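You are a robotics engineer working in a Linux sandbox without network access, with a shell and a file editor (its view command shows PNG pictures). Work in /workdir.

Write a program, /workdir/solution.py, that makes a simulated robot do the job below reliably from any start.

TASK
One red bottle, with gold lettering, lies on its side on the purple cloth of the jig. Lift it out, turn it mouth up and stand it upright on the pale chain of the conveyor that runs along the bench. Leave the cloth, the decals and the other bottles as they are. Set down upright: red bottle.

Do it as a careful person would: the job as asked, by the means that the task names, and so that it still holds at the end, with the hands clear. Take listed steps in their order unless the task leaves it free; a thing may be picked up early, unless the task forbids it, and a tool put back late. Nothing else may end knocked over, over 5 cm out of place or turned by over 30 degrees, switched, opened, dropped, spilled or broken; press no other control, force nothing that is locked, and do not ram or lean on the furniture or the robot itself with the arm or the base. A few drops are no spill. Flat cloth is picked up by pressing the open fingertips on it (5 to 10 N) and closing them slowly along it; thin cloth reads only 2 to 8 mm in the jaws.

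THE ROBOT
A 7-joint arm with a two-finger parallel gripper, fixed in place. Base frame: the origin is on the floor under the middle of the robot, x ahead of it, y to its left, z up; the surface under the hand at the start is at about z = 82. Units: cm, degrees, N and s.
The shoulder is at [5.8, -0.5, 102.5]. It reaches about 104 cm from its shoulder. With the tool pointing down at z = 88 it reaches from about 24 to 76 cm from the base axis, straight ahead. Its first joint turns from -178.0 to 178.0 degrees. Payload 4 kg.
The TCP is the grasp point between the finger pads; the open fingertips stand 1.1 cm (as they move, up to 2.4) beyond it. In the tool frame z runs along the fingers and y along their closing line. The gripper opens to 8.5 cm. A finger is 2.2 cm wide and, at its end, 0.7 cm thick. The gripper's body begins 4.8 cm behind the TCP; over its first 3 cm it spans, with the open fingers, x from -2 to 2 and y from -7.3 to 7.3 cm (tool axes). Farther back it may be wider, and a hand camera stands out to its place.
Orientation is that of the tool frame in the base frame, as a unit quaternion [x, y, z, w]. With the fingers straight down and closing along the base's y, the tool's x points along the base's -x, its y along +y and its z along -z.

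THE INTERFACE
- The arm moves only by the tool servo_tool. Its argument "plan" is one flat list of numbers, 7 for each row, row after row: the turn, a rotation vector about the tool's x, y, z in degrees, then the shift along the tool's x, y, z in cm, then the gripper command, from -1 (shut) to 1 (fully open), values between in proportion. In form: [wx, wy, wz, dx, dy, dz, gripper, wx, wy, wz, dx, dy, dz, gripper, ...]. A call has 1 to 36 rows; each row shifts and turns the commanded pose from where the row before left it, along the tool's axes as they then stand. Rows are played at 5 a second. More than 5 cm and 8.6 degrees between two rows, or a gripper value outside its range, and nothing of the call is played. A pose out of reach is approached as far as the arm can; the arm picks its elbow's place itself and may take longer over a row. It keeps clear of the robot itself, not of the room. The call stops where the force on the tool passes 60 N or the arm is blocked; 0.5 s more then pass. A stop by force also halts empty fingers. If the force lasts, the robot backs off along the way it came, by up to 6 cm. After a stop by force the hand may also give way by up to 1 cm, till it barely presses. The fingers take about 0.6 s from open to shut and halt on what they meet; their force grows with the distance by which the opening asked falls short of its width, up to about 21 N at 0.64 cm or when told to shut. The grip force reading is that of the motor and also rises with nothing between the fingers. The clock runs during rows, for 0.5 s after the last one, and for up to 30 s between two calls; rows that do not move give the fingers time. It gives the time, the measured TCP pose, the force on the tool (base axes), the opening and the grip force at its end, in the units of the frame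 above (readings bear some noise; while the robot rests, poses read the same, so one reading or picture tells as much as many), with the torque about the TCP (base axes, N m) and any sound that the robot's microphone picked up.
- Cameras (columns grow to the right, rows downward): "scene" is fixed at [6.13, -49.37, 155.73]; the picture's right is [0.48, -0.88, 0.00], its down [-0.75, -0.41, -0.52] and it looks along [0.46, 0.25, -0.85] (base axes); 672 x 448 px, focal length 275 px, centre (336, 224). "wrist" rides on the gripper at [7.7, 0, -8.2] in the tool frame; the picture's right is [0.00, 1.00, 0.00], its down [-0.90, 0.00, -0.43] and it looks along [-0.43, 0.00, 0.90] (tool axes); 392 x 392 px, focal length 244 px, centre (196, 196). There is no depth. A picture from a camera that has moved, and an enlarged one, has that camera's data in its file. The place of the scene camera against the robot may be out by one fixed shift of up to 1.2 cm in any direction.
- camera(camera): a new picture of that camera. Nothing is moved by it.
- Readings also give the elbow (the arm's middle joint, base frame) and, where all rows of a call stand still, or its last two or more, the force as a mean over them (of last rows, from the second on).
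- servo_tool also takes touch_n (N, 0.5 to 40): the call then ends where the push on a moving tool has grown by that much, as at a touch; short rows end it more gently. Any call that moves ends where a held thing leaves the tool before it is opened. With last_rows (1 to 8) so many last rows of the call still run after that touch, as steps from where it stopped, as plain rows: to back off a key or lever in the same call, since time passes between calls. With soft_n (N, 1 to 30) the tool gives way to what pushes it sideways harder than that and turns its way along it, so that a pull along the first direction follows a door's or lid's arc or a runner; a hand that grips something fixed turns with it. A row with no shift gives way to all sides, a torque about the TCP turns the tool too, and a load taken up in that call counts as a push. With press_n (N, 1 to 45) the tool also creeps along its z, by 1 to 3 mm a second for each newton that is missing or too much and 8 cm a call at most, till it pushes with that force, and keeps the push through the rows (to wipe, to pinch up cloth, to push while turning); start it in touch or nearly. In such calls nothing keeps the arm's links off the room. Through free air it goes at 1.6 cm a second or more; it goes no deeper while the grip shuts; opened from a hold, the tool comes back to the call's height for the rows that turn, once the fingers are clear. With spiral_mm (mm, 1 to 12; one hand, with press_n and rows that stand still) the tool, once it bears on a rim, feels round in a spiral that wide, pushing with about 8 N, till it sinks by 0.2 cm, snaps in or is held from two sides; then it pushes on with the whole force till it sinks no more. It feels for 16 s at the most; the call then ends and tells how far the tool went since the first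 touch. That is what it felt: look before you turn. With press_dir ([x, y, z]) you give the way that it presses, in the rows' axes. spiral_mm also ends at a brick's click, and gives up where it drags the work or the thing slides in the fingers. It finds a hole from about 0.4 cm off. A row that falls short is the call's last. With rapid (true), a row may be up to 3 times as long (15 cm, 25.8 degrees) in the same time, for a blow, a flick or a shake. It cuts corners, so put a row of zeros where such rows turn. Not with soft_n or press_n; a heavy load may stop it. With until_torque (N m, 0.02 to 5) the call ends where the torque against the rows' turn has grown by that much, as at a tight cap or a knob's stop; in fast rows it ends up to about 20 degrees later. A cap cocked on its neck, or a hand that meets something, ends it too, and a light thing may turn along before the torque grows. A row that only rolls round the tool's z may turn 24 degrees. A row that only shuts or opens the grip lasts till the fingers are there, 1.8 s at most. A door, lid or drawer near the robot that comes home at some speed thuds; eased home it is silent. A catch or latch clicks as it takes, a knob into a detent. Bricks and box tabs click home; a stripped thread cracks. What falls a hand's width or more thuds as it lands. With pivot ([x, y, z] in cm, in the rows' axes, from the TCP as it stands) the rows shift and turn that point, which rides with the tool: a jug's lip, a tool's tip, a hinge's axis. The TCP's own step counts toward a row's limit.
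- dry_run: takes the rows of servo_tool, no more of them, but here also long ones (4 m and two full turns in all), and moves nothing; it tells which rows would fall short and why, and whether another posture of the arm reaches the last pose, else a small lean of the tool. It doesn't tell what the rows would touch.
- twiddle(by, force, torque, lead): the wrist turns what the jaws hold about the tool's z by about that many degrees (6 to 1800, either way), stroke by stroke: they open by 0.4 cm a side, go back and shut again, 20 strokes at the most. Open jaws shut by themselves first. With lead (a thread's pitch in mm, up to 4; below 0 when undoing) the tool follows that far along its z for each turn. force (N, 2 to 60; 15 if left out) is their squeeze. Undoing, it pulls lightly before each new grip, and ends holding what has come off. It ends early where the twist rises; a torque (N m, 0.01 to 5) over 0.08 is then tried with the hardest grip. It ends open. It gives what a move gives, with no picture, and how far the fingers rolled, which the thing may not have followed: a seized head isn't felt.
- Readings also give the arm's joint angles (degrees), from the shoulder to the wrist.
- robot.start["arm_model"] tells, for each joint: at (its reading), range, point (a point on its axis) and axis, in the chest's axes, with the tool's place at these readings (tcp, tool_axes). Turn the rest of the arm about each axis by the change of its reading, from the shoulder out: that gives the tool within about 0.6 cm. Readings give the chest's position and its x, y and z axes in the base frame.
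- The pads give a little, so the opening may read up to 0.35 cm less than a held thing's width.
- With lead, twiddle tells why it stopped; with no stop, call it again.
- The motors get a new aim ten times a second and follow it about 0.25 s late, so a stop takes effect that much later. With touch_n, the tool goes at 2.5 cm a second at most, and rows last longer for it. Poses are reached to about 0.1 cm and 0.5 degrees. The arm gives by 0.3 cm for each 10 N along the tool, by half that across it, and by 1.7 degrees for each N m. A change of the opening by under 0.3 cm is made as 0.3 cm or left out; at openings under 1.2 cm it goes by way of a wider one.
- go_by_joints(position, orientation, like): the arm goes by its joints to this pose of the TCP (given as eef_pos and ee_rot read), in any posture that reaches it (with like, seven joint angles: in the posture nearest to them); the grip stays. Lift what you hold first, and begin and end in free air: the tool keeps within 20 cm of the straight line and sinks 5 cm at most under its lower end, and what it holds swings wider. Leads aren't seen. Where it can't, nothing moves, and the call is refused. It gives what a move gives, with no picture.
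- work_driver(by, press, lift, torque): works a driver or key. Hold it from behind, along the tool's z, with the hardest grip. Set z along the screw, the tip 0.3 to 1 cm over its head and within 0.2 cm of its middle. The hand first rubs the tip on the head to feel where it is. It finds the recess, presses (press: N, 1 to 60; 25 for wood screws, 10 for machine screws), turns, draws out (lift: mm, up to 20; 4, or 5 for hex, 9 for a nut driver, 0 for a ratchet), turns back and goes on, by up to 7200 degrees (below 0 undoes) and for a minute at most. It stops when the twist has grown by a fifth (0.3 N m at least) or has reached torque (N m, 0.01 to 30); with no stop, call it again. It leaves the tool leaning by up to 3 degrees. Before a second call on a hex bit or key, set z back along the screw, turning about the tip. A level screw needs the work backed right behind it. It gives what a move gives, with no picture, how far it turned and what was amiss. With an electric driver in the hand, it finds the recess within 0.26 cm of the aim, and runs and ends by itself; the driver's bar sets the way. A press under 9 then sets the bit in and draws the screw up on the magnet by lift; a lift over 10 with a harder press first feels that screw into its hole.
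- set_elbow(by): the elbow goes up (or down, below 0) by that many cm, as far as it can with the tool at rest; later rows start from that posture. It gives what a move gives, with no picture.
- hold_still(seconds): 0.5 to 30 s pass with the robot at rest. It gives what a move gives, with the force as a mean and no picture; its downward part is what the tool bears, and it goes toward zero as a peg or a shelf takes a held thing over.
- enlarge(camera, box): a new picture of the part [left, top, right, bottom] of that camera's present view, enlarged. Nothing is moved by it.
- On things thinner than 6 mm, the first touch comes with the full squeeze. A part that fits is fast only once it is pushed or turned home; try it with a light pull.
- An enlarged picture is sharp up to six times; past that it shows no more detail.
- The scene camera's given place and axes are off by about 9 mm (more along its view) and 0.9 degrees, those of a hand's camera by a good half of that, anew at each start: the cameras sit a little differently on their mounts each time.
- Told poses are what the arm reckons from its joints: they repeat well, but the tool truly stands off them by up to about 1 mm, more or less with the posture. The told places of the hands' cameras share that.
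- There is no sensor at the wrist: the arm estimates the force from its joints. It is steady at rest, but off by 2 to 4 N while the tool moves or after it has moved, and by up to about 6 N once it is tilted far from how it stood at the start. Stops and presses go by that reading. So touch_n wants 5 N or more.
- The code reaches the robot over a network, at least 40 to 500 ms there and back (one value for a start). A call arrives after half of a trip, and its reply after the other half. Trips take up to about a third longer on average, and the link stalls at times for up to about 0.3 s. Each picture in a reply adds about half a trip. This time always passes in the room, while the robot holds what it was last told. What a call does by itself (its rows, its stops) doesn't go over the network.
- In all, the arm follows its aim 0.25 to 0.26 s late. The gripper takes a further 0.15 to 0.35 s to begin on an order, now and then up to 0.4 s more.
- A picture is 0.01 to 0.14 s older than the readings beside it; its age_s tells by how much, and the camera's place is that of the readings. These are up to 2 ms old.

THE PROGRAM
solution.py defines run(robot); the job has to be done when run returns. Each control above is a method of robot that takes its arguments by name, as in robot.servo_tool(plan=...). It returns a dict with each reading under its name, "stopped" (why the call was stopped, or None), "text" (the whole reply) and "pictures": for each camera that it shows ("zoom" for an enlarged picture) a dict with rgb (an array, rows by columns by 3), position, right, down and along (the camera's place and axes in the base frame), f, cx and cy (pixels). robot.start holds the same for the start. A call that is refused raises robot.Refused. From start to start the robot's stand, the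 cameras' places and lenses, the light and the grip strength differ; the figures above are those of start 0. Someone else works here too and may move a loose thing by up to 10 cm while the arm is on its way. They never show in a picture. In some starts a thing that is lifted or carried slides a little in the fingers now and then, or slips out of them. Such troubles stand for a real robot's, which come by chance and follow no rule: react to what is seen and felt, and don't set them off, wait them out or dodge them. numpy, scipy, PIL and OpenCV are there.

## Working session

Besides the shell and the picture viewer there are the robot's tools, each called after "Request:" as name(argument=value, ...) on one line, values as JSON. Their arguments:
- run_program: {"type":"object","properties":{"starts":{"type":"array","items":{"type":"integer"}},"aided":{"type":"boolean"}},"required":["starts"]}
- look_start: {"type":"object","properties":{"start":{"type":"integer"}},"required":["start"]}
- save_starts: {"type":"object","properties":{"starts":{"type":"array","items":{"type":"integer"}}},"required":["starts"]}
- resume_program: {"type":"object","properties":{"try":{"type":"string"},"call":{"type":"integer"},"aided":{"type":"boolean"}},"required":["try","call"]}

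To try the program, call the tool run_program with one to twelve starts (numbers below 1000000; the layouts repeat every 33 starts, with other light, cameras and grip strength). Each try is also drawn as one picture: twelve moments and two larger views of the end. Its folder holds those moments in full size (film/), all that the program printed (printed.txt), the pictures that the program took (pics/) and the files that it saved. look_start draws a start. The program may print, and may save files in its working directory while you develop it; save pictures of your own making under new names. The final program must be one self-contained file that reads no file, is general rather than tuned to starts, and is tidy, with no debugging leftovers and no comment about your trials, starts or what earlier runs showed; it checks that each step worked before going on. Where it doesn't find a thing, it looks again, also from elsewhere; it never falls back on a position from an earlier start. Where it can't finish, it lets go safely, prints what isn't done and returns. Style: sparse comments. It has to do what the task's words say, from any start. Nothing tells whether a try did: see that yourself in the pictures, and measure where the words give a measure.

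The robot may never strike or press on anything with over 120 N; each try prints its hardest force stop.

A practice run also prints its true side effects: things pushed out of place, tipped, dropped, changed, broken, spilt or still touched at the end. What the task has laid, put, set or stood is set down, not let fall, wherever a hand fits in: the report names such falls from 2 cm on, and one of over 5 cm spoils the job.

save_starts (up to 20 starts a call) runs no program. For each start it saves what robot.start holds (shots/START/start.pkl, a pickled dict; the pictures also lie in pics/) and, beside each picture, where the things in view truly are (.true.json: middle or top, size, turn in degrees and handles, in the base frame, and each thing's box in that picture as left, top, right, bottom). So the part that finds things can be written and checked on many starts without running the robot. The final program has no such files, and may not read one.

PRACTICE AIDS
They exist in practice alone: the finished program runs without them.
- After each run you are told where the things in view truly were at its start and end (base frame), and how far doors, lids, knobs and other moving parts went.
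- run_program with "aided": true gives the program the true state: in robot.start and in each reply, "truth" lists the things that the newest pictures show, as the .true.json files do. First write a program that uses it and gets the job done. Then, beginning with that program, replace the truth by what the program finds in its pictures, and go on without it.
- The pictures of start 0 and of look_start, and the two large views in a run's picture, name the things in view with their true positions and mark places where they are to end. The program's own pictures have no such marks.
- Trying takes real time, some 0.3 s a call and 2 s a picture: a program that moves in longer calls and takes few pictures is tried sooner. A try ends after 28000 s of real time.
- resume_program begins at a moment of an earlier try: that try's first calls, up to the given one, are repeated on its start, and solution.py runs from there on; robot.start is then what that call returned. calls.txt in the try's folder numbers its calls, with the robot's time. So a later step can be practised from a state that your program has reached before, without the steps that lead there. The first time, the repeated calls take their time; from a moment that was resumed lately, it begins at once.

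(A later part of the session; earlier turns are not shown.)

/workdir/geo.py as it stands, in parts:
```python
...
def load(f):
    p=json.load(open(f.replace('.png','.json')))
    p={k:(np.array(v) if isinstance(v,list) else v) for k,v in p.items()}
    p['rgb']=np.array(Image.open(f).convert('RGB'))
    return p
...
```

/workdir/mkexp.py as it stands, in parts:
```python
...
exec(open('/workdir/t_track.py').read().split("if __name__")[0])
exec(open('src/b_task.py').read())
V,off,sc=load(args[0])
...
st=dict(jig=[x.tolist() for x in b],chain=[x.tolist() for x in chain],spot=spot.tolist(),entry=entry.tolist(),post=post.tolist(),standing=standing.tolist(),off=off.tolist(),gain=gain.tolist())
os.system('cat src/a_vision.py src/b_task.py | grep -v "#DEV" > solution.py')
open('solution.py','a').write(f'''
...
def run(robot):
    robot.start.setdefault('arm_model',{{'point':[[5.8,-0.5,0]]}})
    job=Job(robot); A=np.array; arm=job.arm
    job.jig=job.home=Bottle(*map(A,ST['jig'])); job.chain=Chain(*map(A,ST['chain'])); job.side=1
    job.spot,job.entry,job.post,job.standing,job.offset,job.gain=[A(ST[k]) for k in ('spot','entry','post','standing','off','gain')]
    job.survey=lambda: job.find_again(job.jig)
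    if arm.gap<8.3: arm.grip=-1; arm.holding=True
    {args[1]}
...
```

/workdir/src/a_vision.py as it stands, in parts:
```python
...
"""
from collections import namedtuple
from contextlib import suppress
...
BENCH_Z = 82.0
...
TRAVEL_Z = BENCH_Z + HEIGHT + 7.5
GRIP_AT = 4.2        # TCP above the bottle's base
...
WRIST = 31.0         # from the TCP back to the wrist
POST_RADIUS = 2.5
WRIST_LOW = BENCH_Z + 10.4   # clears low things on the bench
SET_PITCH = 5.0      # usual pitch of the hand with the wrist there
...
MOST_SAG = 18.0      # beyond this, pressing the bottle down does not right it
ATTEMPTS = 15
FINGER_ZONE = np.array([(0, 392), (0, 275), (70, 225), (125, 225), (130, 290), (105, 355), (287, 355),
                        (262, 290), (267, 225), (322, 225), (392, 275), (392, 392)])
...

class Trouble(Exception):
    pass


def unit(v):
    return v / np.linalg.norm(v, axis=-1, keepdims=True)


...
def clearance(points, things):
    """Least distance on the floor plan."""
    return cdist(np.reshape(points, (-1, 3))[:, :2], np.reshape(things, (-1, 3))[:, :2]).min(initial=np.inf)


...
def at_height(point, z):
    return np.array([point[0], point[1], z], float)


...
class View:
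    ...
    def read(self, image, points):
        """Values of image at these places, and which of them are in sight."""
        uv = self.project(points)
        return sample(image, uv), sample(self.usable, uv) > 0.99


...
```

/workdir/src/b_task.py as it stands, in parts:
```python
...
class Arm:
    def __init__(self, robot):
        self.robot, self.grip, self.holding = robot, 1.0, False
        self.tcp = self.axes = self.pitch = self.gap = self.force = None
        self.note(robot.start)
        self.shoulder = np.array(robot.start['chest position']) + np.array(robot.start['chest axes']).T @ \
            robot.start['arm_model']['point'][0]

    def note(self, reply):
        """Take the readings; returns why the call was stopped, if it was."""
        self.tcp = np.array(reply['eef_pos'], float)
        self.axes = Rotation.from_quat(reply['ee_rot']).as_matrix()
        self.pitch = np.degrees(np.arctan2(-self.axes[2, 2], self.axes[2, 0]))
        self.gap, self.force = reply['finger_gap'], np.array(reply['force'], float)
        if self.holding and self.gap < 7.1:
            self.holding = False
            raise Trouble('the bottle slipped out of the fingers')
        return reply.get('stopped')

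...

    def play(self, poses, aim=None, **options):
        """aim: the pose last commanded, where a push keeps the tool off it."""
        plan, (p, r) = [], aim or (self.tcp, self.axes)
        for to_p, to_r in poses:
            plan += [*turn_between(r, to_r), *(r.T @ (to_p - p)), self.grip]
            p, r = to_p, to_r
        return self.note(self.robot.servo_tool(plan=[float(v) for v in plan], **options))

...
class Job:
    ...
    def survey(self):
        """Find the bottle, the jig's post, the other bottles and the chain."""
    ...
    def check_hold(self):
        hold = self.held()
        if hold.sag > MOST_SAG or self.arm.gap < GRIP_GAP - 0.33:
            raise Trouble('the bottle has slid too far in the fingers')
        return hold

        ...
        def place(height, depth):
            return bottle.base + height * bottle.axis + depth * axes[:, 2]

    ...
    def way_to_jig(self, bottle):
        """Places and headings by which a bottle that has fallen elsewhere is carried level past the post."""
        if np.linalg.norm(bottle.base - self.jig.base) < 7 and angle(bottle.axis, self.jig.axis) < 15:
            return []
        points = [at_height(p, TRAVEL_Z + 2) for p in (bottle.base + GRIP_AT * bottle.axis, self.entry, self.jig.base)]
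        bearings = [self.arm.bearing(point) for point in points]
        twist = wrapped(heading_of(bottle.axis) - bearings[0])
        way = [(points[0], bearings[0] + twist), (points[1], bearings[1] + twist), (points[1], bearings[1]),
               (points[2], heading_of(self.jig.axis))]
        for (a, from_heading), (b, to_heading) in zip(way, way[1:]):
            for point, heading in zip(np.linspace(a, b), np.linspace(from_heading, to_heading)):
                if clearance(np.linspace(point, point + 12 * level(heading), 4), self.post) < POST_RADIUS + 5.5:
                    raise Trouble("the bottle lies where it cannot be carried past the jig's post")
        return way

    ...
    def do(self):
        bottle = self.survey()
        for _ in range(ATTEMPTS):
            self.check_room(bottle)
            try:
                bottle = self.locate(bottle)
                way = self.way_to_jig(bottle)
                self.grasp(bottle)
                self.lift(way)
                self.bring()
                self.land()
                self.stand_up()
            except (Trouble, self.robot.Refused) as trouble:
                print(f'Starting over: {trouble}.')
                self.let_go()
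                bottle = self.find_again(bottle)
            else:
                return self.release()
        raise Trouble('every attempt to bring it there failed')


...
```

Request:
resume_program(try="019_start105", call=74, aided=true)

```text
start 105: the program ran to its end; ended at 1100 s after 487 calls; force stops 0; side effects: none; picture: runs/030_start105/film.png
truly, at the start (base frame, cm): red bottle with a gold name middle [30.7, -50.7, 88.5], turned -91.0 degrees; conveyor chain middle [78.5, -16.5, 84.4], turned -90.0 degrees; red bottle with a crooked band middle [45.8, -16.9, 92.4], turned -150.0 degrees; square gold decal middle [43.5, -29.3, 82.7], its own corners [[42.7, -27.2, 82.9], [41.4, -30.1, 82.6], [44.4, -31.4, 82.5], [45.7, -28.5, 82.8]], 100% lying open; square gold decal middle [44.1, -27.4, 82.9], its own corners [[43.1, -25.4, 83.3], [42.1, -28.4, 82.7], [45.2, -29.3, 82.6], [46.1, -26.3, 83.1]], 100% lying open; square gold decal middle [47.3, -29.0, 82.7], its own corners [[45.6, -27.5, 82.9], [45.8, -30.7, 82.6], [49.0, -30.5, 82.6], [48.8, -27.3, 82.9]], 100% lying open; clear film sheet middle [51.4, -27.7, 83.0], its own corners [[42.2, -21.0, 84.2], [42.2, -34.7, 82.5], [60.0, -33.6, 82.5], [61.2, -21.4, 84.1]], 100% lying open; clear film sheet middle [52.2, -30.8, 82.8], its own corners [[43.6, -24.0, 83.6], [42.1, -38.3, 82.5], [61.2, -37.8, 82.5], [61.8, -23.3, 83.7]], 100% lying open; gold name decal middle [53.4, -35.9, 82.5], its own corners [[57.8, -38.6, 82.5], [58.5, -35.1, 82.5], [48.9, -33.1, 82.5], [48.2, -36.6, 82.5]], 100% lying open; steel decal tray middle [52.6, -37.9, 82.9], turned -90.0 degrees; gold name decal middle [48.0, -42.9, 82.5], its own corners [[42.9, -41.8, 82.4], [43.4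, -45.3, 82.5], [53.1, -44.0, 82.5], [52.6, -40.4, 82.5]], 100% lying open; square gold decal middle [54.0, -29.8, 82.6], its own corners [[52.8, -27.9, 82.8], [52.1, -31.0, 82.6], [55.2, -31.7, 82.5], [55.9, -28.6, 82.7]], 100% lying open; tray liner middle [51.9, -40.6, 82.4], its own corners [[43.0, -31.0, 82.4], [43.0, -49.6, 82.4], [60.5, -50.6, 82.4], [60.9, -31.0, 82.4]], 100% lying open; tray liner middle [51.9, -40.8, 82.4], its own corners [[42.0, -31.0, 82.4], [42.0, -50.0, 82.4], [61.5, -51.0, 82.4], [61.9, -31.0, 82.4]], 100% lying open; tray liner middle [52.5, -40.4, 82.5], its own corners [[43.9, -31.0, 82.5], [43.8, -49.2, 82.5], [61.0, -50.3, 82.4], [61.4, -31.1, 82.4]], 100% lying open; banded red bottle middle [25.3, -19.9, 92.4], turned 88.0 degrees
truly, at the end (base frame, cm): red bottle with a gold name middle [52.5, -36.5, 86.8], turned -98.0 degrees; conveyor chain middle [78.5, -16.5, 84.4], turned -90.0 degrees; red bottle with a crooked band middle [45.8, -16.9, 92.4], turned -150.0 degrees; banded red bottle middle [50.0, -5.5, 92.4], turned -80.0 degrees; banded red bottle middle [32.5, -13.3, 92.4], turned 82.0 degrees; banded red bottle middle [60.5, -7.0, 92.4], turned -110.0 degrees; banded red bottle middle [25.3, -19.9, 92.4], turned 88.0 degrees; square gold decal middle [43.6, -28.0, 82.4], its own corners [[43.4, -25.7, 82.4], [41.3, -28.2, 82.3], [43.8, -30.2, 82.4], [45.8, -27.8, 82.4]], 100% lying open; square gold decal middle [44.4, -28.9, 82.7], its own corners [[43.2, -26.9, 82.8], [42.5, -30.0, 82.4], [45.5, -30.8, 82.6], [46.3, -27.7, 82.8]], 100% lying open; clear film sheet middle [52.9, -26.9, 83.1], its own corners [[43.3, -20.9, 84.2], [44.2, -34.6, 82.5], [61.9, -32.3, 82.8], [62.2, -20.0, 84.2]], 100% lying open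; laser plug middle [50.6, -47.1, 128.5], turned 90.0 degrees; square gold decal middle [48.7, -30.7, 82.6], its own corners [[46.8, -29.4, 82.6], [47.4, -32.6, 82.6], [50.5, -32.0, 82.6], [50.0, -28.9, 82.7]], 100% lying open; clear film sheet middle [53.8, -29.5, 82.9], its own corners [[45.1, -22.8, 83.9], [43.8, -37.1, 82.5], [62.9, -36.3, 82.5], [63.2, -21.9, 84.1]], 100% lying open; square gold decal middle [54.8, -30.1, 82.6], its own corners [[53.4, -28.4, 82.7], [53.1, -31.6, 82.6], [56.3, -31.9, 82.6], [56.6, -28.7, 82.7]], 100% lying open; gold name decal middle [52.6, 7.8, 82.0], its own corners [[47.6, 9.3, 82.0], [47.8, 5.7, 82.0], [57.6, 6.2, 82.0], [57.4, 9.8, 82.0]], 100% lying open; square gold decal middle [57.1, -30.4, 82.6], its own corners [[55.8, -28.5, 82.7], [55.2, -31.7, 82.6], [58.3, -32.3, 82.6], [59.0, -29.2, 82.7]], 100% lying open
truly, parts that move: emergency stop slides from 0 (shut) to 9 (open) mm: 0 at the start, 0 to 0 on the way, 0 at the end; red stop key slides from 0 (shut) to 6 (open) mm: -0 at the start, -0 to -0 on the way, -0 at the end
Starting over: the bottle has slid too far in the fingers.
Starting over: the arm did not get where it was sent (out of reach).
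Starting over: the arm did not get where it was sent (out of reach).
Starting over: the arm did not get where it was sent (out of reach).
Starting over: the arm did not get where it was sent (out of reach).
Starting over: the arm did not get where it was sent (out of reach).
Starting over: the arm did not get where it was sent (out of reach).
Starting over: the arm did not get where it was sent (out of reach).
Starting over: the bottle slipped out of the fingers.
Starting over: the bottle slipped out of the fingers.
Starting over: the arm did not get where it was sent (out of reach).
Starting over: the arm did not get where it was sent (out of reach).
Starting over: the arm did not get where it was sent (out of reach).
Starting over: the bottle has slid too far in the fingers.
Starting over: the arm did not get where it was sent (out of reach).
Traceback (most recent call last):
  File "solution.py", line 864, in run
    try: _run(rec)
         ~~~~^^^^^
  File "solution.py", line 846, in run
    job.do()
    ~~~~~~^^
  File "solution.py", line 824, in do
    raise Trouble('every attempt to bring it there failed')
<run_path>.Trouble: every attempt to bring it there failed
```

```bash
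cd /workdir; ls -la runs/030_start105 | head; cat rec2.py; python rec2.py 030_start105 0 75 all 2>&1 | cut -c1-220
```

```text
total 56732
drwxr-xr-x  4 agent agent     4096 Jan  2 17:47 .
drwxr-xr-x 64 agent agent     4096 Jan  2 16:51 ..
-rw-r--r--  1 agent agent    12390 Jan  1  1970 calls.txt
drwxr-xr-x  2 agent agent     4096 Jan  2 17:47 film
-rw-r--r--  1 agent agent  1400096 Jan  1  1970 film.png
drwxr-xr-x  2 agent agent    12288 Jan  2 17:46 pics
-rw-r--r--  1 agent agent     1319 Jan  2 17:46 printed.txt
-rw-r--r--  1 agent agent 56580244 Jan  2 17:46 rec.pkl
-rw-r--r--  1 agent agent    65040 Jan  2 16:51 solution.py
import pickle,sys,numpy as np
from scipy.spatial.transform import Rotation as Rot
L=pickle.load(open('runs/'+sys.argv[1]+'/rec.pkl','rb'))
lo=int(sys.argv[2]) if len(sys.argv)>2 else 0; hi=int(sys.argv[3]) if len(sys.argv)>3 else 999
prev=8.5
for i,(name,kw,o) in list(enumerate(L))[lo:hi]:
    if 'refused' in o: print(i,name,'REFUSED',o['refused']); continue
    if name=='camera': continue
    g=o['finger_gap']; show=g<8.3 or prev<8.3 or len(sys.argv)>4; prev=g
    if not show: continue
    R=Rot.from_quat(o['ee_rot']).as_matrix(); p=np.array(o['eef_pos'])
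    b=[t for t in o.get('truth') or [] if 'bottle with a gold' in t['name']]
    s=''
    if b:
        c=np.array(b[0]['centre']); d=R.T@(c-p); s=f"t{b[0]['tilt']} in {d[0]:.1f} {d[2]:.1f}"+(f' {c}' if g<6.5 or g>8.3 else '')
    print(i,'T' if 'touch_n' in kw else name[:1],*[f'{v:.1f}' for v in p],f"p{-np.degrees(np.arcsin(R[2,2])):.0f} F{o['force'][0]:.0f},{o['force'][2]:.0f} g{g} {o['grasp_force']:.0f}",s,'!' if o['stopped'] else '')
0 s 16.9 -33.1 114.3 p70 F1,-1 g8.5 0 t85 in 20.6 36.7 [ 48.8 -33.8  86.8] 
1 s 17.0 -33.3 114.2 p70 F-0,-2 g8.5 0 t85 in 20.4 36.7 [ 48.8 -33.8  86.8] 
2 g 17.0 -33.3 114.2 p90 F-2,-0 g8.5 0 t85 in 10.4 27.6 [ 48.8 -33.8  86.8] 
3 s 16.9 -33.2 114.4 p90 F-0,-1 g8.5 0 t85 in 10.7 27.6 [ 48.8 -33.8  86.8] 
4 g 32.7 -27.1 116.3 p55 F-2,-2 g8.5 0 t85 in -5.6 32.1 [ 48.8 -33.8  86.8] 
5 s 32.7 -27.1 116.2 p55 F-1,-2 g8.5 0 t85 in -5.4 32.1 [ 48.8 -33.8  86.8] 
7 g 32.7 -27.1 116.2 p55 F-1,-2 g8.5 0 t85 in -5.5 32.1 [ 48.8 -33.8  86.8] 
8 s 32.6 -27.1 116.4 p55 F-1,-3 g8.5 0 t85 in -5.6 32.1 [ 48.8 -33.8  86.8] 
10 g 35.5 -24.0 116.3 p55 F-1,-2 g8.5 0 t85 in -4.0 33.2 [ 48.8 -33.8  86.8] 
11 s 35.4 -24.0 116.3 p55 F-0,-1 g8.5 0 t85 in -3.9 33.2 [ 48.8 -33.8  86.8] 
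13 g 52.0 -26.1 110.3 p90 F1,-0 g8.5 0 t85 in 2.8 23.5 [ 48.8 -33.8  86.8] 
14 s 51.9 -26.0 110.3 p90 F2,-2 g8.5 0 t85 in 2.6 23.5 [ 48.8 -33.8  86.8] 
15 s 52.0 -26.0 105.3 p90 F-0,-0 g8.5 0 t85 in 2.6 18.6 [ 48.8 -33.8  86.8] 
17 s 57.6 -34.5 94.3 p81 F-1,-1 g8.5 0 t85 in 7.6 8.8 [ 48.8 -33.8  86.8] 
19 s 58.5 -34.5 92.5 p82 F-0,2 g8.5 0 t85 in 8.9 6.9 [ 48.8 -33.8  86.8] 
20 T 57.6 -34.2 85.7 p82 F2,-2 g8.5 0 t85 in 8.9 0.1 [ 48.8 -33.8  86.8] 
21 T 55.2 -34.2 86.2 p82 F1,-0 g8.5 0 t85 in 6.5 0.2 [ 48.8 -33.8  86.8] 
22 T 55.1 -34.2 85.3 p82 F-1,1 g8.5 0 t85 in 6.5 -0.6 [ 48.8 -33.8  86.8] !
24 s 55.1 -34.1 85.4 p82 F-1,0 g7.76 45 t85 in 6.4 -0.6 
25 s 55.8 -34.3 90.3 p82 F0,-5 g7.84 45 t101 in 5.8 3.1 
28 s 56.4 -34.3 87.8 p82 F0,0 g7.84 45 t86 in 6.2 1.8 
30 T 56.4 -34.3 87.7 p82 F0,1 g7.84 45 t85 in 6.3 1.7 !
31 T 56.4 -34.3 87.7 p82 F1,3 g7.84 46 t85 in 6.2 1.7 !
32 T 56.4 -34.3 87.7 p82 F1,2 g7.84 45 t85 in 6.2 1.7 !
33 T 56.4 -34.3 87.6 p82 F-0,0 g7.84 45 t85 in 6.3 1.7 !
34 s 56.4 -34.3 87.6 p82 F-1,1 g8.5 0 t85 in 6.3 1.7 [ 50.  -33.9  86.8] 
35 s 57.5 -34.3 96.6 p82 F-1,-3 g8.5 0 t85 in 6.2 10.7 [ 50.  -33.9  86.8] 
36 s 57.6 -34.3 104.4 p82 F-0,-1 g8.5 0 t85 in 5.2 18.5 [ 50.  -33.9  86.8] 
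37 s 57.4 -34.2 105.2 p82 F-2,-2 g8.5 0 t85 in 4.9 19.2 [ 50.  -33.9  86.8] 
38 s 35.0 -19.4 114.3 p83 F1,2 g8.5 0 t85 in -19.3 25.3 [ 50.  -33.9  86.8] 
39 g 35.1 -19.4 114.3 p90 F-0,-2 g8.5 0 t85 in 20.5 27.4 [ 50.  -33.9  86.8] 
40 s 35.1 -19.4 114.3 p90 F0,-1 g8.5 0 t85 in 20.3 27.6 [ 50.  -33.9  86.8] 
41 g 42.3 -11.3 116.3 p55 F0,-1 g8.5 0 t85 in -1.6 34.8 [ 50.  -33.9  86.8] 
42 s 42.2 -11.3 116.3 p55 F-1,-1 g8.5 0 t85 in -1.8 34.8 [ 50.  -33.9  86.8] 
44 g 53.3 -26.3 110.3 p90 F0,-0 g8.5 0 t85 in 2.6 23.6 [ 50.  -33.9  86.8] 
45 s 53.3 -26.2 110.2 p90 F-1,-0 g8.5 0 t85 in 2.5 23.4 [ 50.  -33.9  86.8] 
46 s 53.4 -26.2 105.4 p90 F0,0 g8.5 0 t85 in 2.6 18.6 [ 50.  -33.9  86.8] 
48 s 58.7 -34.8 94.2 p81 F1,-0 g8.5 0 t85 in 7.5 8.6 [ 50.  -33.9  86.8] 
50 s 59.8 -34.5 92.6 p82 F-1,-1 g8.5 0 t85 in 8.9 7.1 [ 50.  -33.9  86.8] 
51 T 58.8 -34.4 85.8 p82 F1,0 g8.5 0 t85 in 8.9 0.2 [ 50.  -33.9  86.8] 
52 T 56.5 -34.3 86.2 p82 F1,-0 g8.5 0 t85 in 6.5 0.3 [ 50.  -33.9  86.8] 
53 T 56.4 -34.3 85.3 p82 F-2,3 g8.5 0 t85 in 6.5 -0.6 [ 50.  -33.9  86.8] !
55 s 56.4 -34.3 85.3 p82 F-1,2 g7.76 45 t85 in 6.5 -0.6 
56 s 57.1 -34.4 90.2 p83 F2,-6 g7.76 45 t88 in 6.5 -0.3 
58 s 56.4 -34.3 108.6 p85 F1,-8 g7.72 43 t96 in 6.7 0.3 
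59 s 56.4 -34.2 108.8 p85 F0,-8 g7.72 42 t96 in 6.8 0.3 
60 s 56.9 -34.3 90.2 p82 F-1,-7 g7.72 43 t93 in 6.8 0.4 
62 s 58.7 -34.5 89.9 p79 F1,-6 g7.68 42 t92 in 6.9 0.8 
64 s 57.5 -34.3 89.2 p75 F0,-7 g7.68 41 t88 in 6.9 0.8 
66 s 56.6 -34.4 87.2 p75 F-0,-8 g7.68 41 t89 in 6.9 0.7 
68 T 56.7 -34.3 85.5 p74 F1,-4 g7.68 42 t86 in 7.0 0.6 !
69 s 56.7 -34.3 85.7 p74 F-1,0 g8.5 0 t85 in 6.9 0.7 [ 49.9 -33.8  86.9] 
70 s 58.8 -34.5 94.2 p75 F-0,-0 g8.5 0 t85 in 6.8 9.3 [ 49.9 -33.8  86.9] 
71 s 58.8 -34.4 94.2 p75 F-2,-1 g8.5 0 t85 in 6.8 9.4 [ 49.9 -33.8  86.9] 
72 s 58.8 -34.4 94.2 p75 F-2,-1 g8.5 0 t85 in 6.8 9.4 [ 49.9 -33.8  86.9] 
73 s 35.3 -19.1 114.3 p75 F0,-1 g8.5 0 t85 in -22.1 22.5 [ 49.9 -33.8  86.9] 
74 g 35.3 -19.1 114.3 p90 F1,-0 g8.5 0 t85 in 20.3 27.4 [ 49.9 -33.8  86.9] 
```

View /workdir/runs/030_start105/film.png

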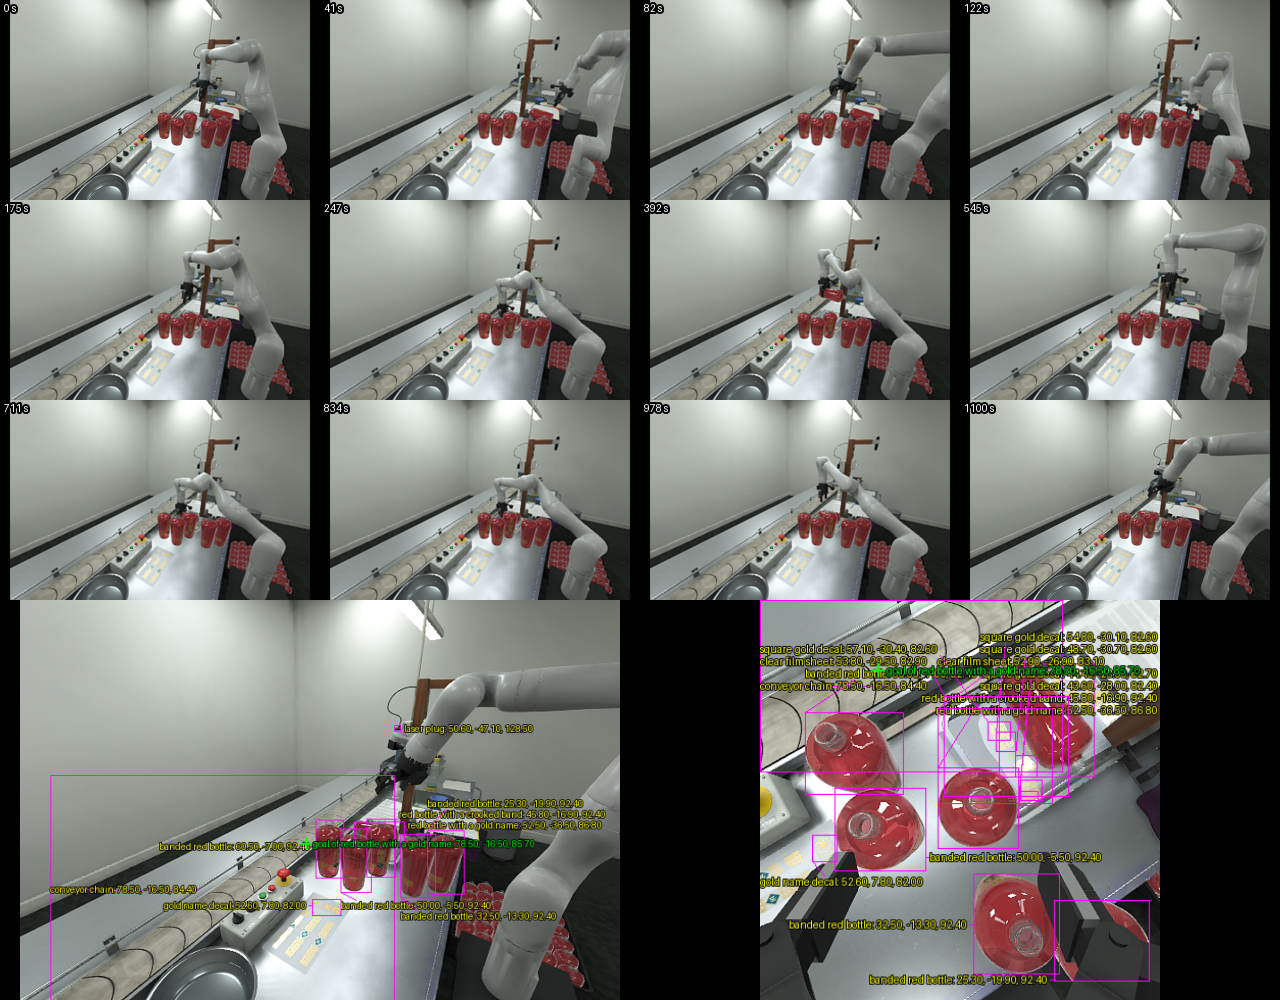

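```bash
cd /workdir && cp -r src src_v030 && python - <<'EOF'
a=open('src/a_vision.py').read(); b=open('src/b_task.py').read()
def rep(s,x,y):
    assert s.count(x)==1,x
    return s.replace(x,y)
a=rep(a,"ATTEMPTS = 15\n","MOST_SLIPS, MOST_FAULTS = 15, 5\n")
a=rep(a,"POST_RADIUS = 2.5\n","REACH = 72.0         # from the shoulder to the wrist\nPOST_RADIUS = 2.5\n")
a=rep(a,"class Trouble(Exception):\n    pass\n","class Trouble(Exception):\n    pass\n\n\nclass Slip(Trouble):\n    pass\n")
b=rep(b,"raise Trouble('the bottle slipped out of the fingers')","raise Slip('the bottle slipped out of the fingers')")
b=rep(b,"raise Trouble('the bottle has slid too far in the fingers')","raise Slip('the bottle has slid too far in the fingers')")
b=rep(b,"    def play(self, poses",'''    def ceiling(self, point):
        """How high a hand that points down reaches over this place."""
        return self.shoulder[2] - WRIST + np.sqrt(max(REACH ** 2 - (clearance(point, self.shoulder) + 3) ** 2, 0))

    def play(self, poses''')
b=rep(b,"""        points = [at_height(p, TRAVEL_Z + 2) for p in (bottle.base + GRIP_AT * bottle.axis, self.entry, self.jig.base)]
""","""        points = [at_height(p, min(TRAVEL_Z + 2, self.arm.ceiling(p)))
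                  for p in (bottle.base + GRIP_AT * bottle.axis, self.entry, self.jig.base)]
        if points[0][2] < BENCH_Z + 15:
            raise Trouble('the bottle lies too far away to be lifted')
""")
b=rep(b,"""        bottle = self.survey()
        for _ in range(ATTEMPTS):
""","""        bottle, tally = self.survey(), Counter()
        while tally[Slip] < MOST_SLIPS and tally.total() - tally[Slip] < MOST_FAULTS:
""")
b=rep(b,"""                print(f'Starting over: {trouble}.')
""","""                print(f'Starting over: {trouble}.')
                tally[type(trouble)] += 1
""")
a=rep(a,"from collections import namedtuple","from collections import Counter, namedtuple")
b=b.replace("tally.total()","sum(tally.values())")
open('src/a_vision.py','w').write(a); open('src/b_task.py','w').write(b)
EOF
python mkexp.py 025_start105 'job.do()' && python -m pyflakes solution.py | head; python rec2.py 030_start105 75 400 2>&1 | awk 'NR%1==0' | grep -E " (10[4-9]|11[0-9])\.[0-9] p" | head -20 | cut -c1-150
```

```text
93 s 56.6 -34.2 108.0 p85 F-0,-7 g7.8 44 t91 in 6.5 -0.3 
94 s 56.5 -34.2 108.5 p85 F-1,-4 g7.8 44 t91 in 6.4 -0.3 
129 s 57.1 -34.4 106.8 p84 F0,-8 g7.76 45 t90 in 6.5 -0.3 
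130 s 57.0 -34.3 107.6 p85 F-1,-6 g7.76 45 t91 in 6.5 -0.4 
164 s 57.4 -34.3 106.9 p85 F2,-6 g7.8 45 t90 in 6.4 -0.4 
165 s 57.2 -34.2 107.7 p85 F1,-6 g7.8 45 t91 in 6.4 -0.4 
199 s 58.0 -34.3 106.2 p85 F-1,-6 g7.76 44 t91 in 6.4 -0.4 
200 s 57.8 -34.3 106.8 p85 F-1,-6 g7.76 44 t91 in 6.4 -0.3 
234 s 58.0 -34.4 106.0 p85 F-0,-7 g7.76 43 t93 in 6.6 0.1 
235 s 57.9 -34.4 106.7 p85 F-0,-8 g7.76 43 t94 in 6.6 0.0 
269 s 58.2 -34.5 105.4 p85 F0,-7 g7.8 44 t90 in 6.4 -0.3 
270 s 58.2 -34.5 105.6 p85 F0,-7 g7.8 44 t91 in 6.4 -0.3 
350 s 57.5 -36.6 104.4 p84 F-1,-7 g7.76 43 t93 in 6.7 0.1 
351 s 57.5 -36.5 104.6 p84 F-1,-4 g7.76 44 t93 in 6.6 0.1 
386 s 57.7 -36.6 104.2 p84 F1,-6 g7.72 42 t98 in 6.9 0.8 
python3.13: No module named pyflakes
```

Request:
resume_program(try="019_start105", call=74, aided=true)

```text
start 105: the program ran to its end; ended at 336 s after 92 calls; force stops 0; side effects: work bottle was dropped, not set down; picture: runs/031_start105/film.png
truly, at the start (base frame, cm): red bottle with a gold name middle [30.7, -50.7, 88.5], turned -91.0 degrees; conveyor chain middle [78.5, -16.5, 84.4], turned -90.0 degrees; red bottle with a crooked band middle [45.8, -16.9, 92.4], turned -150.0 degrees; square gold decal middle [43.5, -29.3, 82.7], its own corners [[42.7, -27.2, 82.9], [41.4, -30.1, 82.6], [44.4, -31.4, 82.5], [45.7, -28.5, 82.8]], 100% lying open; square gold decal middle [44.1, -27.4, 82.9], its own corners [[43.1, -25.4, 83.3], [42.1, -28.4, 82.7], [45.2, -29.3, 82.6], [46.1, -26.3, 83.1]], 100% lying open; square gold decal middle [47.3, -29.0, 82.7], its own corners [[45.6, -27.5, 82.9], [45.8, -30.7, 82.6], [49.0, -30.5, 82.6], [48.8, -27.3, 82.9]], 100% lying open; clear film sheet middle [51.4, -27.7, 83.0], its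 own corners [[42.2, -21.0, 84.2], [42.2, -34.7, 82.5], [60.0, -33.6, 82.5], [61.2, -21.4, 84.1]], 100% lying open; clear film sheet middle [52.2, -30.8, 82.8], its own corners [[43.6, -24.0, 83.6], [42.1, -38.3, 82.5], [61.2, -37.8, 82.5], [61.8, -23.3, 83.7]], 100% lying open; gold name decal middle [53.4, -35.9, 82.5], its own corners [[57.8, -38.6, 82.5], [58.5, -35.1, 82.5], [48.9, -33.1, 82.5], [48.2, -36.6, 82.5]], 100% lying open; steel decal tray middle [52.6, -37.9, 82.9], turned -90.0 degrees; gold name decal middle [48.0, -42.9, 82.5], its own corners [[42.9, -41.8, 82.4], [43.4, -45.3, 82.5], [53.1, -44.0, 82.5], [52.6, -40.4, 82.5]], 100% lying open; square gold decal middle [54.0, -29.8, 82.6], its own corners [[52.8, -27.9, 82.8], [52.1, -31.0, 82.6], [55.2, -31.7, 82.5], [55.9, -28.6, 82.7]], 100% lying open; tray liner middle [51.9, -40.6, 82.4], its own corners [[43.0, -31.0, 82.4], [43.0, -49.6, 82.4], [60.5, -50.6, 82.4], [60.9, -31.0, 82.4]], 100% lying open; tray liner middle [51.9, -40.8, 82.4], its own corners [[42.0, -31.0, 82.4], [42.0, -50.0, 82.4], [61.5, -51.0, 82.4], [61.9, -31.0, 82.4]], 100% lying open; tray liner middle [52.5, -40.4, 82.5], its own corners [[43.9, -31.0, 82.5], [43.8, -49.2, 82.5], [61.0, -50.3, 82.4], [61.4, -31.1, 82.4]], 100% lying open; banded red bottle middle [25.3, -19.9, 92.4], turned 88.0 degrees
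truly, at the end (base frame, cm): red bottle with a gold name middle [48.8, -33.8, 86.8], turned -92.0 degrees; conveyor chain middle [78.5, -16.5, 84.4], turned -90.0 degrees; red bottle with a crooked band middle [45.8, -16.9, 92.4], turned -150.0 degrees; banded red bottle middle [50.0, -5.5, 92.4], turned -80.0 degrees; banded red bottle middle [32.5, -13.3, 92.4], turned 82.0 degrees; banded red bottle middle [60.5, -7.0, 92.4], turned -110.0 degrees; banded red bottle middle [25.3, -19.9, 92.4], turned 88.0 degrees; square gold decal middle [47.0, -27.5, 82.7], its own corners [[46.4, -25.4, 83.1], [44.8, -28.1, 82.5], [47.6, -29.7, 82.5], [49.2, -26.9, 82.9]], 100% lying open; square gold decal middle [43.8, -29.9, 82.4], its own corners [[43.6, -27.6, 82.4], [41.5, -30.0, 82.4], [43.9, -32.1, 82.4], [46.0, -29.7, 82.5]], 100% lying open; square gold decal middle [50.6, -29.5, 82.6], its own corners [[48.9, -28.0, 82.7], [49.1, -31.2, 82.6], [52.3, -30.9, 82.6], [52.0, -27.7, 82.8]], 100% lying open; clear film sheet middle [55.1, -27.9, 83.2], its own corners [[45.9, -21.2, 84.2], [45.8, -34.9, 82.5], [63.5, -34.0, 83.8], [64.9, -21.7, 84.2]], 100% lying open; gold name decal middle [52.6, 7.8, 82.0], its own corners [[47.6, 9.3, 82.0], [47.8, 5.7, 82.0], [57.6, 6.2, 82.0], [57.4, 9.8, 82.0]], 100% lying open; clear film sheet middle [55.7, -31.1, 83.1], its own corners [[47.2, -24.2, 83.4], [45.7, -38.5, 82.5], [64.5, -38.1, 84.3], [65.3, -23.6, 84.3]], 100% lying open; square gold decal middle [57.4, -30.2, 82.7], its own corners [[56.0, -28.5, 82.8], [55.7, -31.6, 82.6], [58.9, -32.0, 82.7], [59.2, -28.8, 83.0]], 100% lying open; emergency stop middle [66.1, 11.2, 90.9], slid to 0.0 (shut 0.0, open 0.9); laser cord middle [52.4, -44.9, 139.8]
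truly, parts that move: emergency stop slides from 0 (shut) to 9 (open) mm: 0 at the start, 0 to 0 on the way, 0 at the end
Starting over: the bottle lies too far away to be lifted.
Starting over: the bottle lies too far away to be lifted.
Starting over: the bottle lies too far away to be lifted.
Starting over: the bottle lies too far away to be lifted.
Starting over: the bottle lies too far away to be lifted.
Traceback (most recent call last):
  File "solution.py", line 877, in run
    try: _run(rec)
         ~~~~^^^^^
  File "solution.py", line 859, in run
    job.do()
    ~~~~~~^^
  File "solution.py", line 837, in do
    raise Trouble('every attempt to bring it there failed')
<run_path>.Trouble: every attempt to bring it there failed
```

```bash
cd /workdir && python - <<'EOF'
import pickle,glob
s=pickle.load(open(sorted(glob.glob('shots/*/start.pkl'))[0],'rb'))
print(s['arm_model']['point'], s['chest position'])
L=pickle.load(open('runs/031_start105/rec.pkl','rb'))
print(L[0][2]['arm_model']['point'], L[0][2]['chest position'])
EOF
python rec2.py 031_start105 0 24 all | cut -c1-150
```

```text
[[6.0, 0.0, -12.84], [5.82, -0.51, 0.0], [10.15, -2.71, 20.48], [15.11, -3.84, 40.9], [31.21, -17.07, 41.8], [39.19, -24.02, 42.28], [39.22, -23.99, 25.54]] [-0.01, -0.01, 102.48]
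[[6.0, 0.0, -12.84], [5.74, -0.47, 0.0], [13.56, -5.59, 18.86], [22.17, -9.74, 37.61], [36.16, -25.11, 35.89], [43.03, -33.13, 35.06], [43.05, -33.14, 18.32]] [-0.01, -0.01, 102.49]
0 s 16.9 -33.1 114.3 p70 F1,-1 g8.5 0 t85 in 20.6 36.7 [ 48.8 -33.8  86.8] 
1 s 17.0 -33.3 114.2 p70 F-0,-2 g8.5 0 t85 in 20.4 36.7 [ 48.8 -33.8  86.8] 
2 g 16.9 -33.2 114.3 p90 F-2,-0 g8.5 0 t85 in 10.5 27.6 [ 48.8 -33.8  86.8] 
3 s 16.9 -33.2 114.3 p90 F-2,-0 g8.5 0 t85 in 10.5 27.6 [ 48.8 -33.8  86.8] 
4 g 32.6 -27.0 116.3 p55 F-1,-2 g8.5 0 t85 in -5.7 32.1 [ 48.8 -33.8  86.8] 
5 s 32.7 -27.1 116.3 p55 F-0,-2 g8.5 0 t85 in -5.4 32.1 [ 48.8 -33.8  86.8] 
7 g 32.6 -27.1 116.2 p55 F-1,-3 g8.5 0 t85 in -5.5 32.1 [ 48.8 -33.8  86.8] 
8 s 32.6 -27.1 116.3 p55 F-0,-2 g8.5 0 t85 in -5.9 32.1 [ 48.8 -33.8  86.8] 
10 g 35.5 -24.0 116.3 p55 F-1,-1 g8.5 0 t85 in -4.1 33.1 [ 48.8 -33.8  86.8] 
11 s 35.4 -24.0 116.4 p55 F-0,-0 g8.5 0 t85 in -4.1 33.3 [ 48.8 -33.8  86.8] 
13 g 52.0 -26.0 110.3 p90 F-0,0 g8.5 0 t85 in 2.7 23.5 [ 48.8 -33.8  86.8] 
14 s 52.0 -26.0 110.3 p90 F-0,0 g8.5 0 t85 in 2.7 23.5 [ 48.8 -33.8  86.8] 
15 s 52.0 -26.1 105.3 p90 F1,-0 g8.5 0 t85 in 2.7 18.5 [ 48.8 -33.8  86.8] 
17 s 57.6 -34.6 94.4 p81 F0,0 g8.5 0 t85 in 7.5 8.9 [ 48.8 -33.8  86.8] 
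19 s 57.6 -34.6 94.4 p81 F1,0 g8.5 0 t85 in 7.5 8.9 [ 48.8 -33.8  86.8] 
20 s 58.6 -34.6 101.5 p81 F1,-2 g8.5 0 t85 in 7.4 16.1 [ 48.8 -33.8  86.8] 
21 s 58.6 -34.5 102.0 p81 F0,-3 g8.5 0 t85 in 7.3 16.5 [ 48.8 -33.8  86.8] 
22 s 58.5 -34.4 102.4 p82 F1,-2 g8.5 0 t85 in 7.3 16.8 [ 48.8 -33.8  86.8] 
23 s 35.3 -19.3 114.4 p81 F-0,-1 g8.5 0 t85 in -18.7 25.1 [ 48.8 -33.8  86.8] 
```

```bash
cd /workdir && sed -i "s/robot.start\['arm_model'\]\['point'\]\[0\]/robot.start['arm_model']['point'][1]/" src/b_task.py && grep -n "arm_model" src/b_task.py && sed -i "s/{{'point':\[\[5.8,-0.5,0\]\]}}/{{'point':[[5.8,-0.5,0]]*2}}/" mkexp.py && python mkexp.py 025_start105 'job.do()'
```

```text
25:            robot.start['arm_model']['point'][1]
```

Request:
resume_program(try="019_start105", call=74, aided=true)

```text
start 105: the program ran to its end; ended at 324 s after 99 calls; force stops 0; side effects: none; picture: runs/032_start105/film.png
truly, at the start (base frame, cm): red bottle with a gold name middle [30.7, -50.7, 88.5], turned -91.0 degrees; conveyor chain middle [78.5, -16.5, 84.4], turned -90.0 degrees; red bottle with a crooked band middle [45.8, -16.9, 92.4], turned -150.0 degrees; square gold decal middle [43.5, -29.3, 82.7], its own corners [[42.7, -27.2, 82.9], [41.4, -30.1, 82.6], [44.4, -31.4, 82.5], [45.7, -28.5, 82.8]], 100% lying open; square gold decal middle [44.1, -27.4, 82.9], its own corners [[43.1, -25.4, 83.3], [42.1, -28.4, 82.7], [45.2, -29.3, 82.6], [46.1, -26.3, 83.1]], 100% lying open; square gold decal middle [47.3, -29.0, 82.7], its own corners [[45.6, -27.5, 82.9], [45.8, -30.7, 82.6], [49.0, -30.5, 82.6], [48.8, -27.3, 82.9]], 100% lying open; clear film sheet middle [51.4, -27.7, 83.0], its own corners [[42.2, -21.0, 84.2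], [42.2, -34.7, 82.5], [60.0, -33.6, 82.5], [61.2, -21.4, 84.1]], 100% lying open; clear film sheet middle [52.2, -30.8, 82.8], its own corners [[43.6, -24.0, 83.6], [42.1, -38.3, 82.5], [61.2, -37.8, 82.5], [61.8, -23.3, 83.7]], 100% lying open; gold name decal middle [53.4, -35.9, 82.5], its own corners [[57.8, -38.6, 82.5], [58.5, -35.1, 82.5], [48.9, -33.1, 82.5], [48.2, -36.6, 82.5]], 100% lying open; steel decal tray middle [52.6, -37.9, 82.9], turned -90.0 degrees; gold name decal middle [48.0, -42.9, 82.5], its own corners [[42.9, -41.8, 82.4], [43.4, -45.3, 82.5], [53.1, -44.0, 82.5], [52.6, -40.4, 82.5]], 100% lying open; square gold decal middle [54.0, -29.8, 82.6], its own corners [[52.8, -27.9, 82.8], [52.1, -31.0, 82.6], [55.2, -31.7, 82.5], [55.9, -28.6, 82.7]], 100% lying open; tray liner middle [51.9, -40.6, 82.4], its own corners [[43.0, -31.0, 82.4], [43.0, -49.6, 82.4], [60.5, -50.6, 82.4], [60.9, -31.0, 82.4]], 100% lying open; tray liner middle [51.9, -40.8, 82.4], its own corners [[42.0, -31.0, 82.4], [42.0, -50.0, 82.4], [61.5, -51.0, 82.4], [61.9, -31.0, 82.4]], 100% lying open; tray liner middle [52.5, -40.4, 82.5], its own corners [[43.9, -31.0, 82.5], [43.8, -49.2, 82.5], [61.0, -50.3, 82.4], [61.4, -31.1, 82.4]], 100% lying open; banded red bottle middle [25.3, -19.9, 92.4], turned 88.0 degrees
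truly, at the end (base frame, cm): red bottle with a gold name middle [32.1, -50.7, 90.0], turned 91.0 degrees; conveyor chain middle [78.5, -16.5, 84.4], turned -90.0 degrees; banded red bottle middle [50.0, -5.5, 92.4], turned -80.0 degrees; red bottle with a crooked band middle [45.8, -16.9, 92.4], turned -150.0 degrees; banded red bottle middle [32.5, -13.3, 92.4], turned 82.0 degrees; banded red bottle middle [60.5, -7.0, 92.4], turned -110.0 degrees; banded red bottle middle [25.3, -19.9, 92.4], turned 88.0 degrees; emergency stop middle [66.1, 11.2, 90.9], slid to 0.0 (shut 0.0, open 0.9); gold name decal middle [52.6, 7.8, 82.0], its own corners [[47.6, 9.3, 82.0], [47.8, 5.7, 82.0], [57.6, 6.2, 82.0], [57.4, 9.8, 82.0]], 100% lying open; red stop key middle [66.1, 16.6, 89.3], slid to -0.0 (shut 0.0, open 0.6); film with spare decals middle [52.8, 16.5, 82.0], its own corners [[46.1, 28.5, 82.0], [46.1, 4.5, 82.0], [59.6, 4.5, 82.0], [59.6, 28.5, 82.0]], 100% lying open; gold band decal middle [48.3, 19.5, 82.0], its own corners [[46.7, 26.9, 82.0], [47.3, 11.9, 82.0], [49.9, 12.0, 82.0], [49.3, 27.0, 82.0]], 100% lying open; gold band decal middle [52.6, 19.5, 82.0], its own corners [[51.3, 27.0, 82.0], [51.3, 12.0, 82.0], [53.9, 12.0, 82.0], [53.9, 27.0, 82.0]], 100% lying open; green start key middle [66.1, 20.4, 89.3], slid to -0.0 (shut 0.0, open 0.6); clear film sheet middle [55.1, -28.0, 83.3], its own corners [[45.9, -21.3, 84.1], [45.8, -35.0, 82.5], [63.6, -34.1, 83.9], [64.9, -21.7, 84.2]], 100% lying open; square gold decal middle [43.8, -29.9, 82.4], its own corners [[43.6, -27.6, 82.4], [41.5, -30.0, 82.4], [43.9, -32.2, 82.4], [46.0, -29.7, 82.5]], 100% lying open
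truly, parts that move: laser switch turns from -25 (shut) to 25 (open) degrees: 25 at the start, 25 to 25 on the way, 25 at the end; emergency stop slides from 0 (shut) to 9 (open) mm: 0 at the start, 0 to 0 on the way, 0 at the end; red stop key slides from 0 (shut) to 6 (open) mm: -0 at the start, -0 to -0 on the way, -0 at the end; green start key slides from 0 (shut) to 6 (open) mm: -0 at the start, -0 to -0 on the way, -0 at the end
Starting over: the bottle has slid too far in the fingers.
Starting over: the bottle is not where it was seen.
Traceback (most recent call last):
  File "solution.py", line 823, in do
    bottle = self.locate(bottle)
  File "solution.py", line 629, in locate
    raise Trouble('the bottle is not where it was seen')
<run_path>.Trouble: the bottle is not where it was seen

During handling of the above exception, another exception occurred:

Traceback (most recent call last):
  File "solution.py", line 877, in run
    try: _run(rec)
         ~~~~^^^^^
  File "solution.py", line 859, in run
    job.do()
    ~~~~~~^^
  File "solution.py", line 834, in do
    bottle = self.find_again(bottle)
  File "solution.py", line 604, in find_again
    raise Trouble('the bottle was not found again')
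<run_path>.Trouble: the bottle was not found again
```

```bash
cd /workdir; python rec2.py 032_start105 22 75 all | cut -c1-150
```

```text
22 T 55.2 -34.2 85.3 p82 F-1,1 g8.5 0 t85 in 6.5 -0.6 [ 48.8 -33.8  86.8] !
24 s 55.1 -34.2 85.3 p82 F-0,5 g7.8 45 t85 in 6.4 -0.5 
25 s 55.8 -34.2 90.2 p82 F0,-6 g7.8 44 t88 in 6.4 -0.3 
27 s 55.2 -34.1 106.7 p85 F-1,-6 g7.8 44 t91 in 6.4 -0.3 
29 s 26.1 -33.8 112.3 p85 F0,-7 g7.72 42 t97 in 6.8 0.6 
31 s 26.2 -33.9 112.3 p85 F-2,-7 g7.72 41 t98 in 6.8 0.6 
32 s 26.1 -33.9 112.2 p85 F1,-6 g7.72 42 t97 in 6.8 0.6 
34 s 20.4 -50.6 112.3 p85 F1,-7 g7.72 42 t97 in 6.8 0.7 
36 s 21.7 -50.5 96.0 p-12 F-0,-8 g7.68 41 t4 in 6.8 1.3 
38 s 22.0 -50.6 109.3 p-12 F0,-7 g7.57 44 t0 in 7.6 0.7 
40 s 26.3 -33.9 116.3 p-11 F-1,-6 g7.57 44 t0 in 7.6 0.8 
42 s 78.7 -33.7 116.8 p-12 F-0,-8 g7.49 40 t7 in 8.3 -0.2 
44 s 26.2 -33.8 115.8 p-12 F1,-6 g7.45 38 t10 in 8.4 -0.7 
45 s 21.9 -50.5 109.4 p-12 F0,-8 g7.41 37 t15 in 8.4 -1.4 
47 s 21.8 -50.5 95.1 p89 F-0,-5 g7.41 37 t104 in 8.4 0.8 
49 s 23.5 -50.5 91.4 p78 F-1,-6 g7.41 37 t91 in 8.4 0.8 
51 s 23.9 -50.6 89.3 p78 F0,-3 g7.41 37 t85 in 8.4 -0.0 
53 T 23.9 -50.7 87.3 p78 F-1,-2 g7.41 37 t78 in 8.5 -0.9 !
54 s 23.9 -50.6 87.3 p78 F0,-1 g8.5 0 t78 in 8.6 -0.9 [ 32.1 -50.7  90. ] 
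55 s 22.1 -50.6 96.1 p78 F-1,-0 g8.5 0 t78 in 8.5 8.1 [ 32.1 -50.7  90. ] 
56 s 22.1 -50.6 108.4 p78 F1,-0 g8.5 0 t78 in 6.0 20.1 [ 32.1 -50.7  90. ] 
57 s 16.6 -33.7 114.1 p78 F-1,1 g8.5 0 t78 in 10.2 26.9 [ 32.1 -50.7  90. ] 
58 g 16.6 -33.8 114.3 p90 F1,-1 g8.5 0 t78 in 20.8 24.4 [ 32.1 -50.7  90. ] 
59 s 16.5 -33.7 114.3 p90 F0,-2 g8.5 0 t78 in 21.1 24.1 [ 32.1 -50.7  90. ] 
60 g 42.0 -11.4 116.3 p55 F-0,-2 g8.5 0 t78 in -4.9 28.6 [ 32.1 -50.7  90. ] 
61 s 42.1 -11.5 116.3 p55 F0,-1 g8.5 0 t78 in -5.3 28.6 [ 32.1 -50.7  90. ] 
63 g 32.6 -27.4 116.3 p55 F0,-1 g8.5 0 t78 in 1.4 32.9 [ 32.1 -50.7  90. ] 
64 s 32.6 -27.3 116.2 p55 F0,-1 g8.5 0 t78 in 1.2 33.0 [ 32.1 -50.7  90. ] 
66 g 35.5 -24.1 116.3 p55 F-0,-1 g8.5 0 t78 in 0.7 32.7 [ 32.1 -50.7  90. ] 
67 s 35.4 -24.1 116.3 p55 F-0,-1 g8.5 0 t78 in 0.8 32.7 [ 32.1 -50.7  90. ] 
69 g 41.1 -14.2 116.3 p55 F-0,-2 g8.5 0 t78 in -3.3 29.9 [ 32.1 -50.7  90. ] 
70 s 41.1 -14.4 116.3 p55 F-1,-3 g8.5 0 t78 in -3.6 29.6 [ 32.1 -50.7  90. ] 
72 g 24.2 -42.3 110.3 p70 F0,-1 g8.5 0 t78 in 2.3 22.4 [ 32.1 -50.7  90. ] 
73 s 24.2 -42.2 110.3 p70 F-1,-0 g8.5 0 t78 in 2.3 22.4 [ 32.1 -50.7  90. ] 
74 s 24.2 -42.4 105.3 p70 F1,1 g8.5 0 t78 in 4.0 17.7 [ 32.1 -50.7  90. ] 
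```

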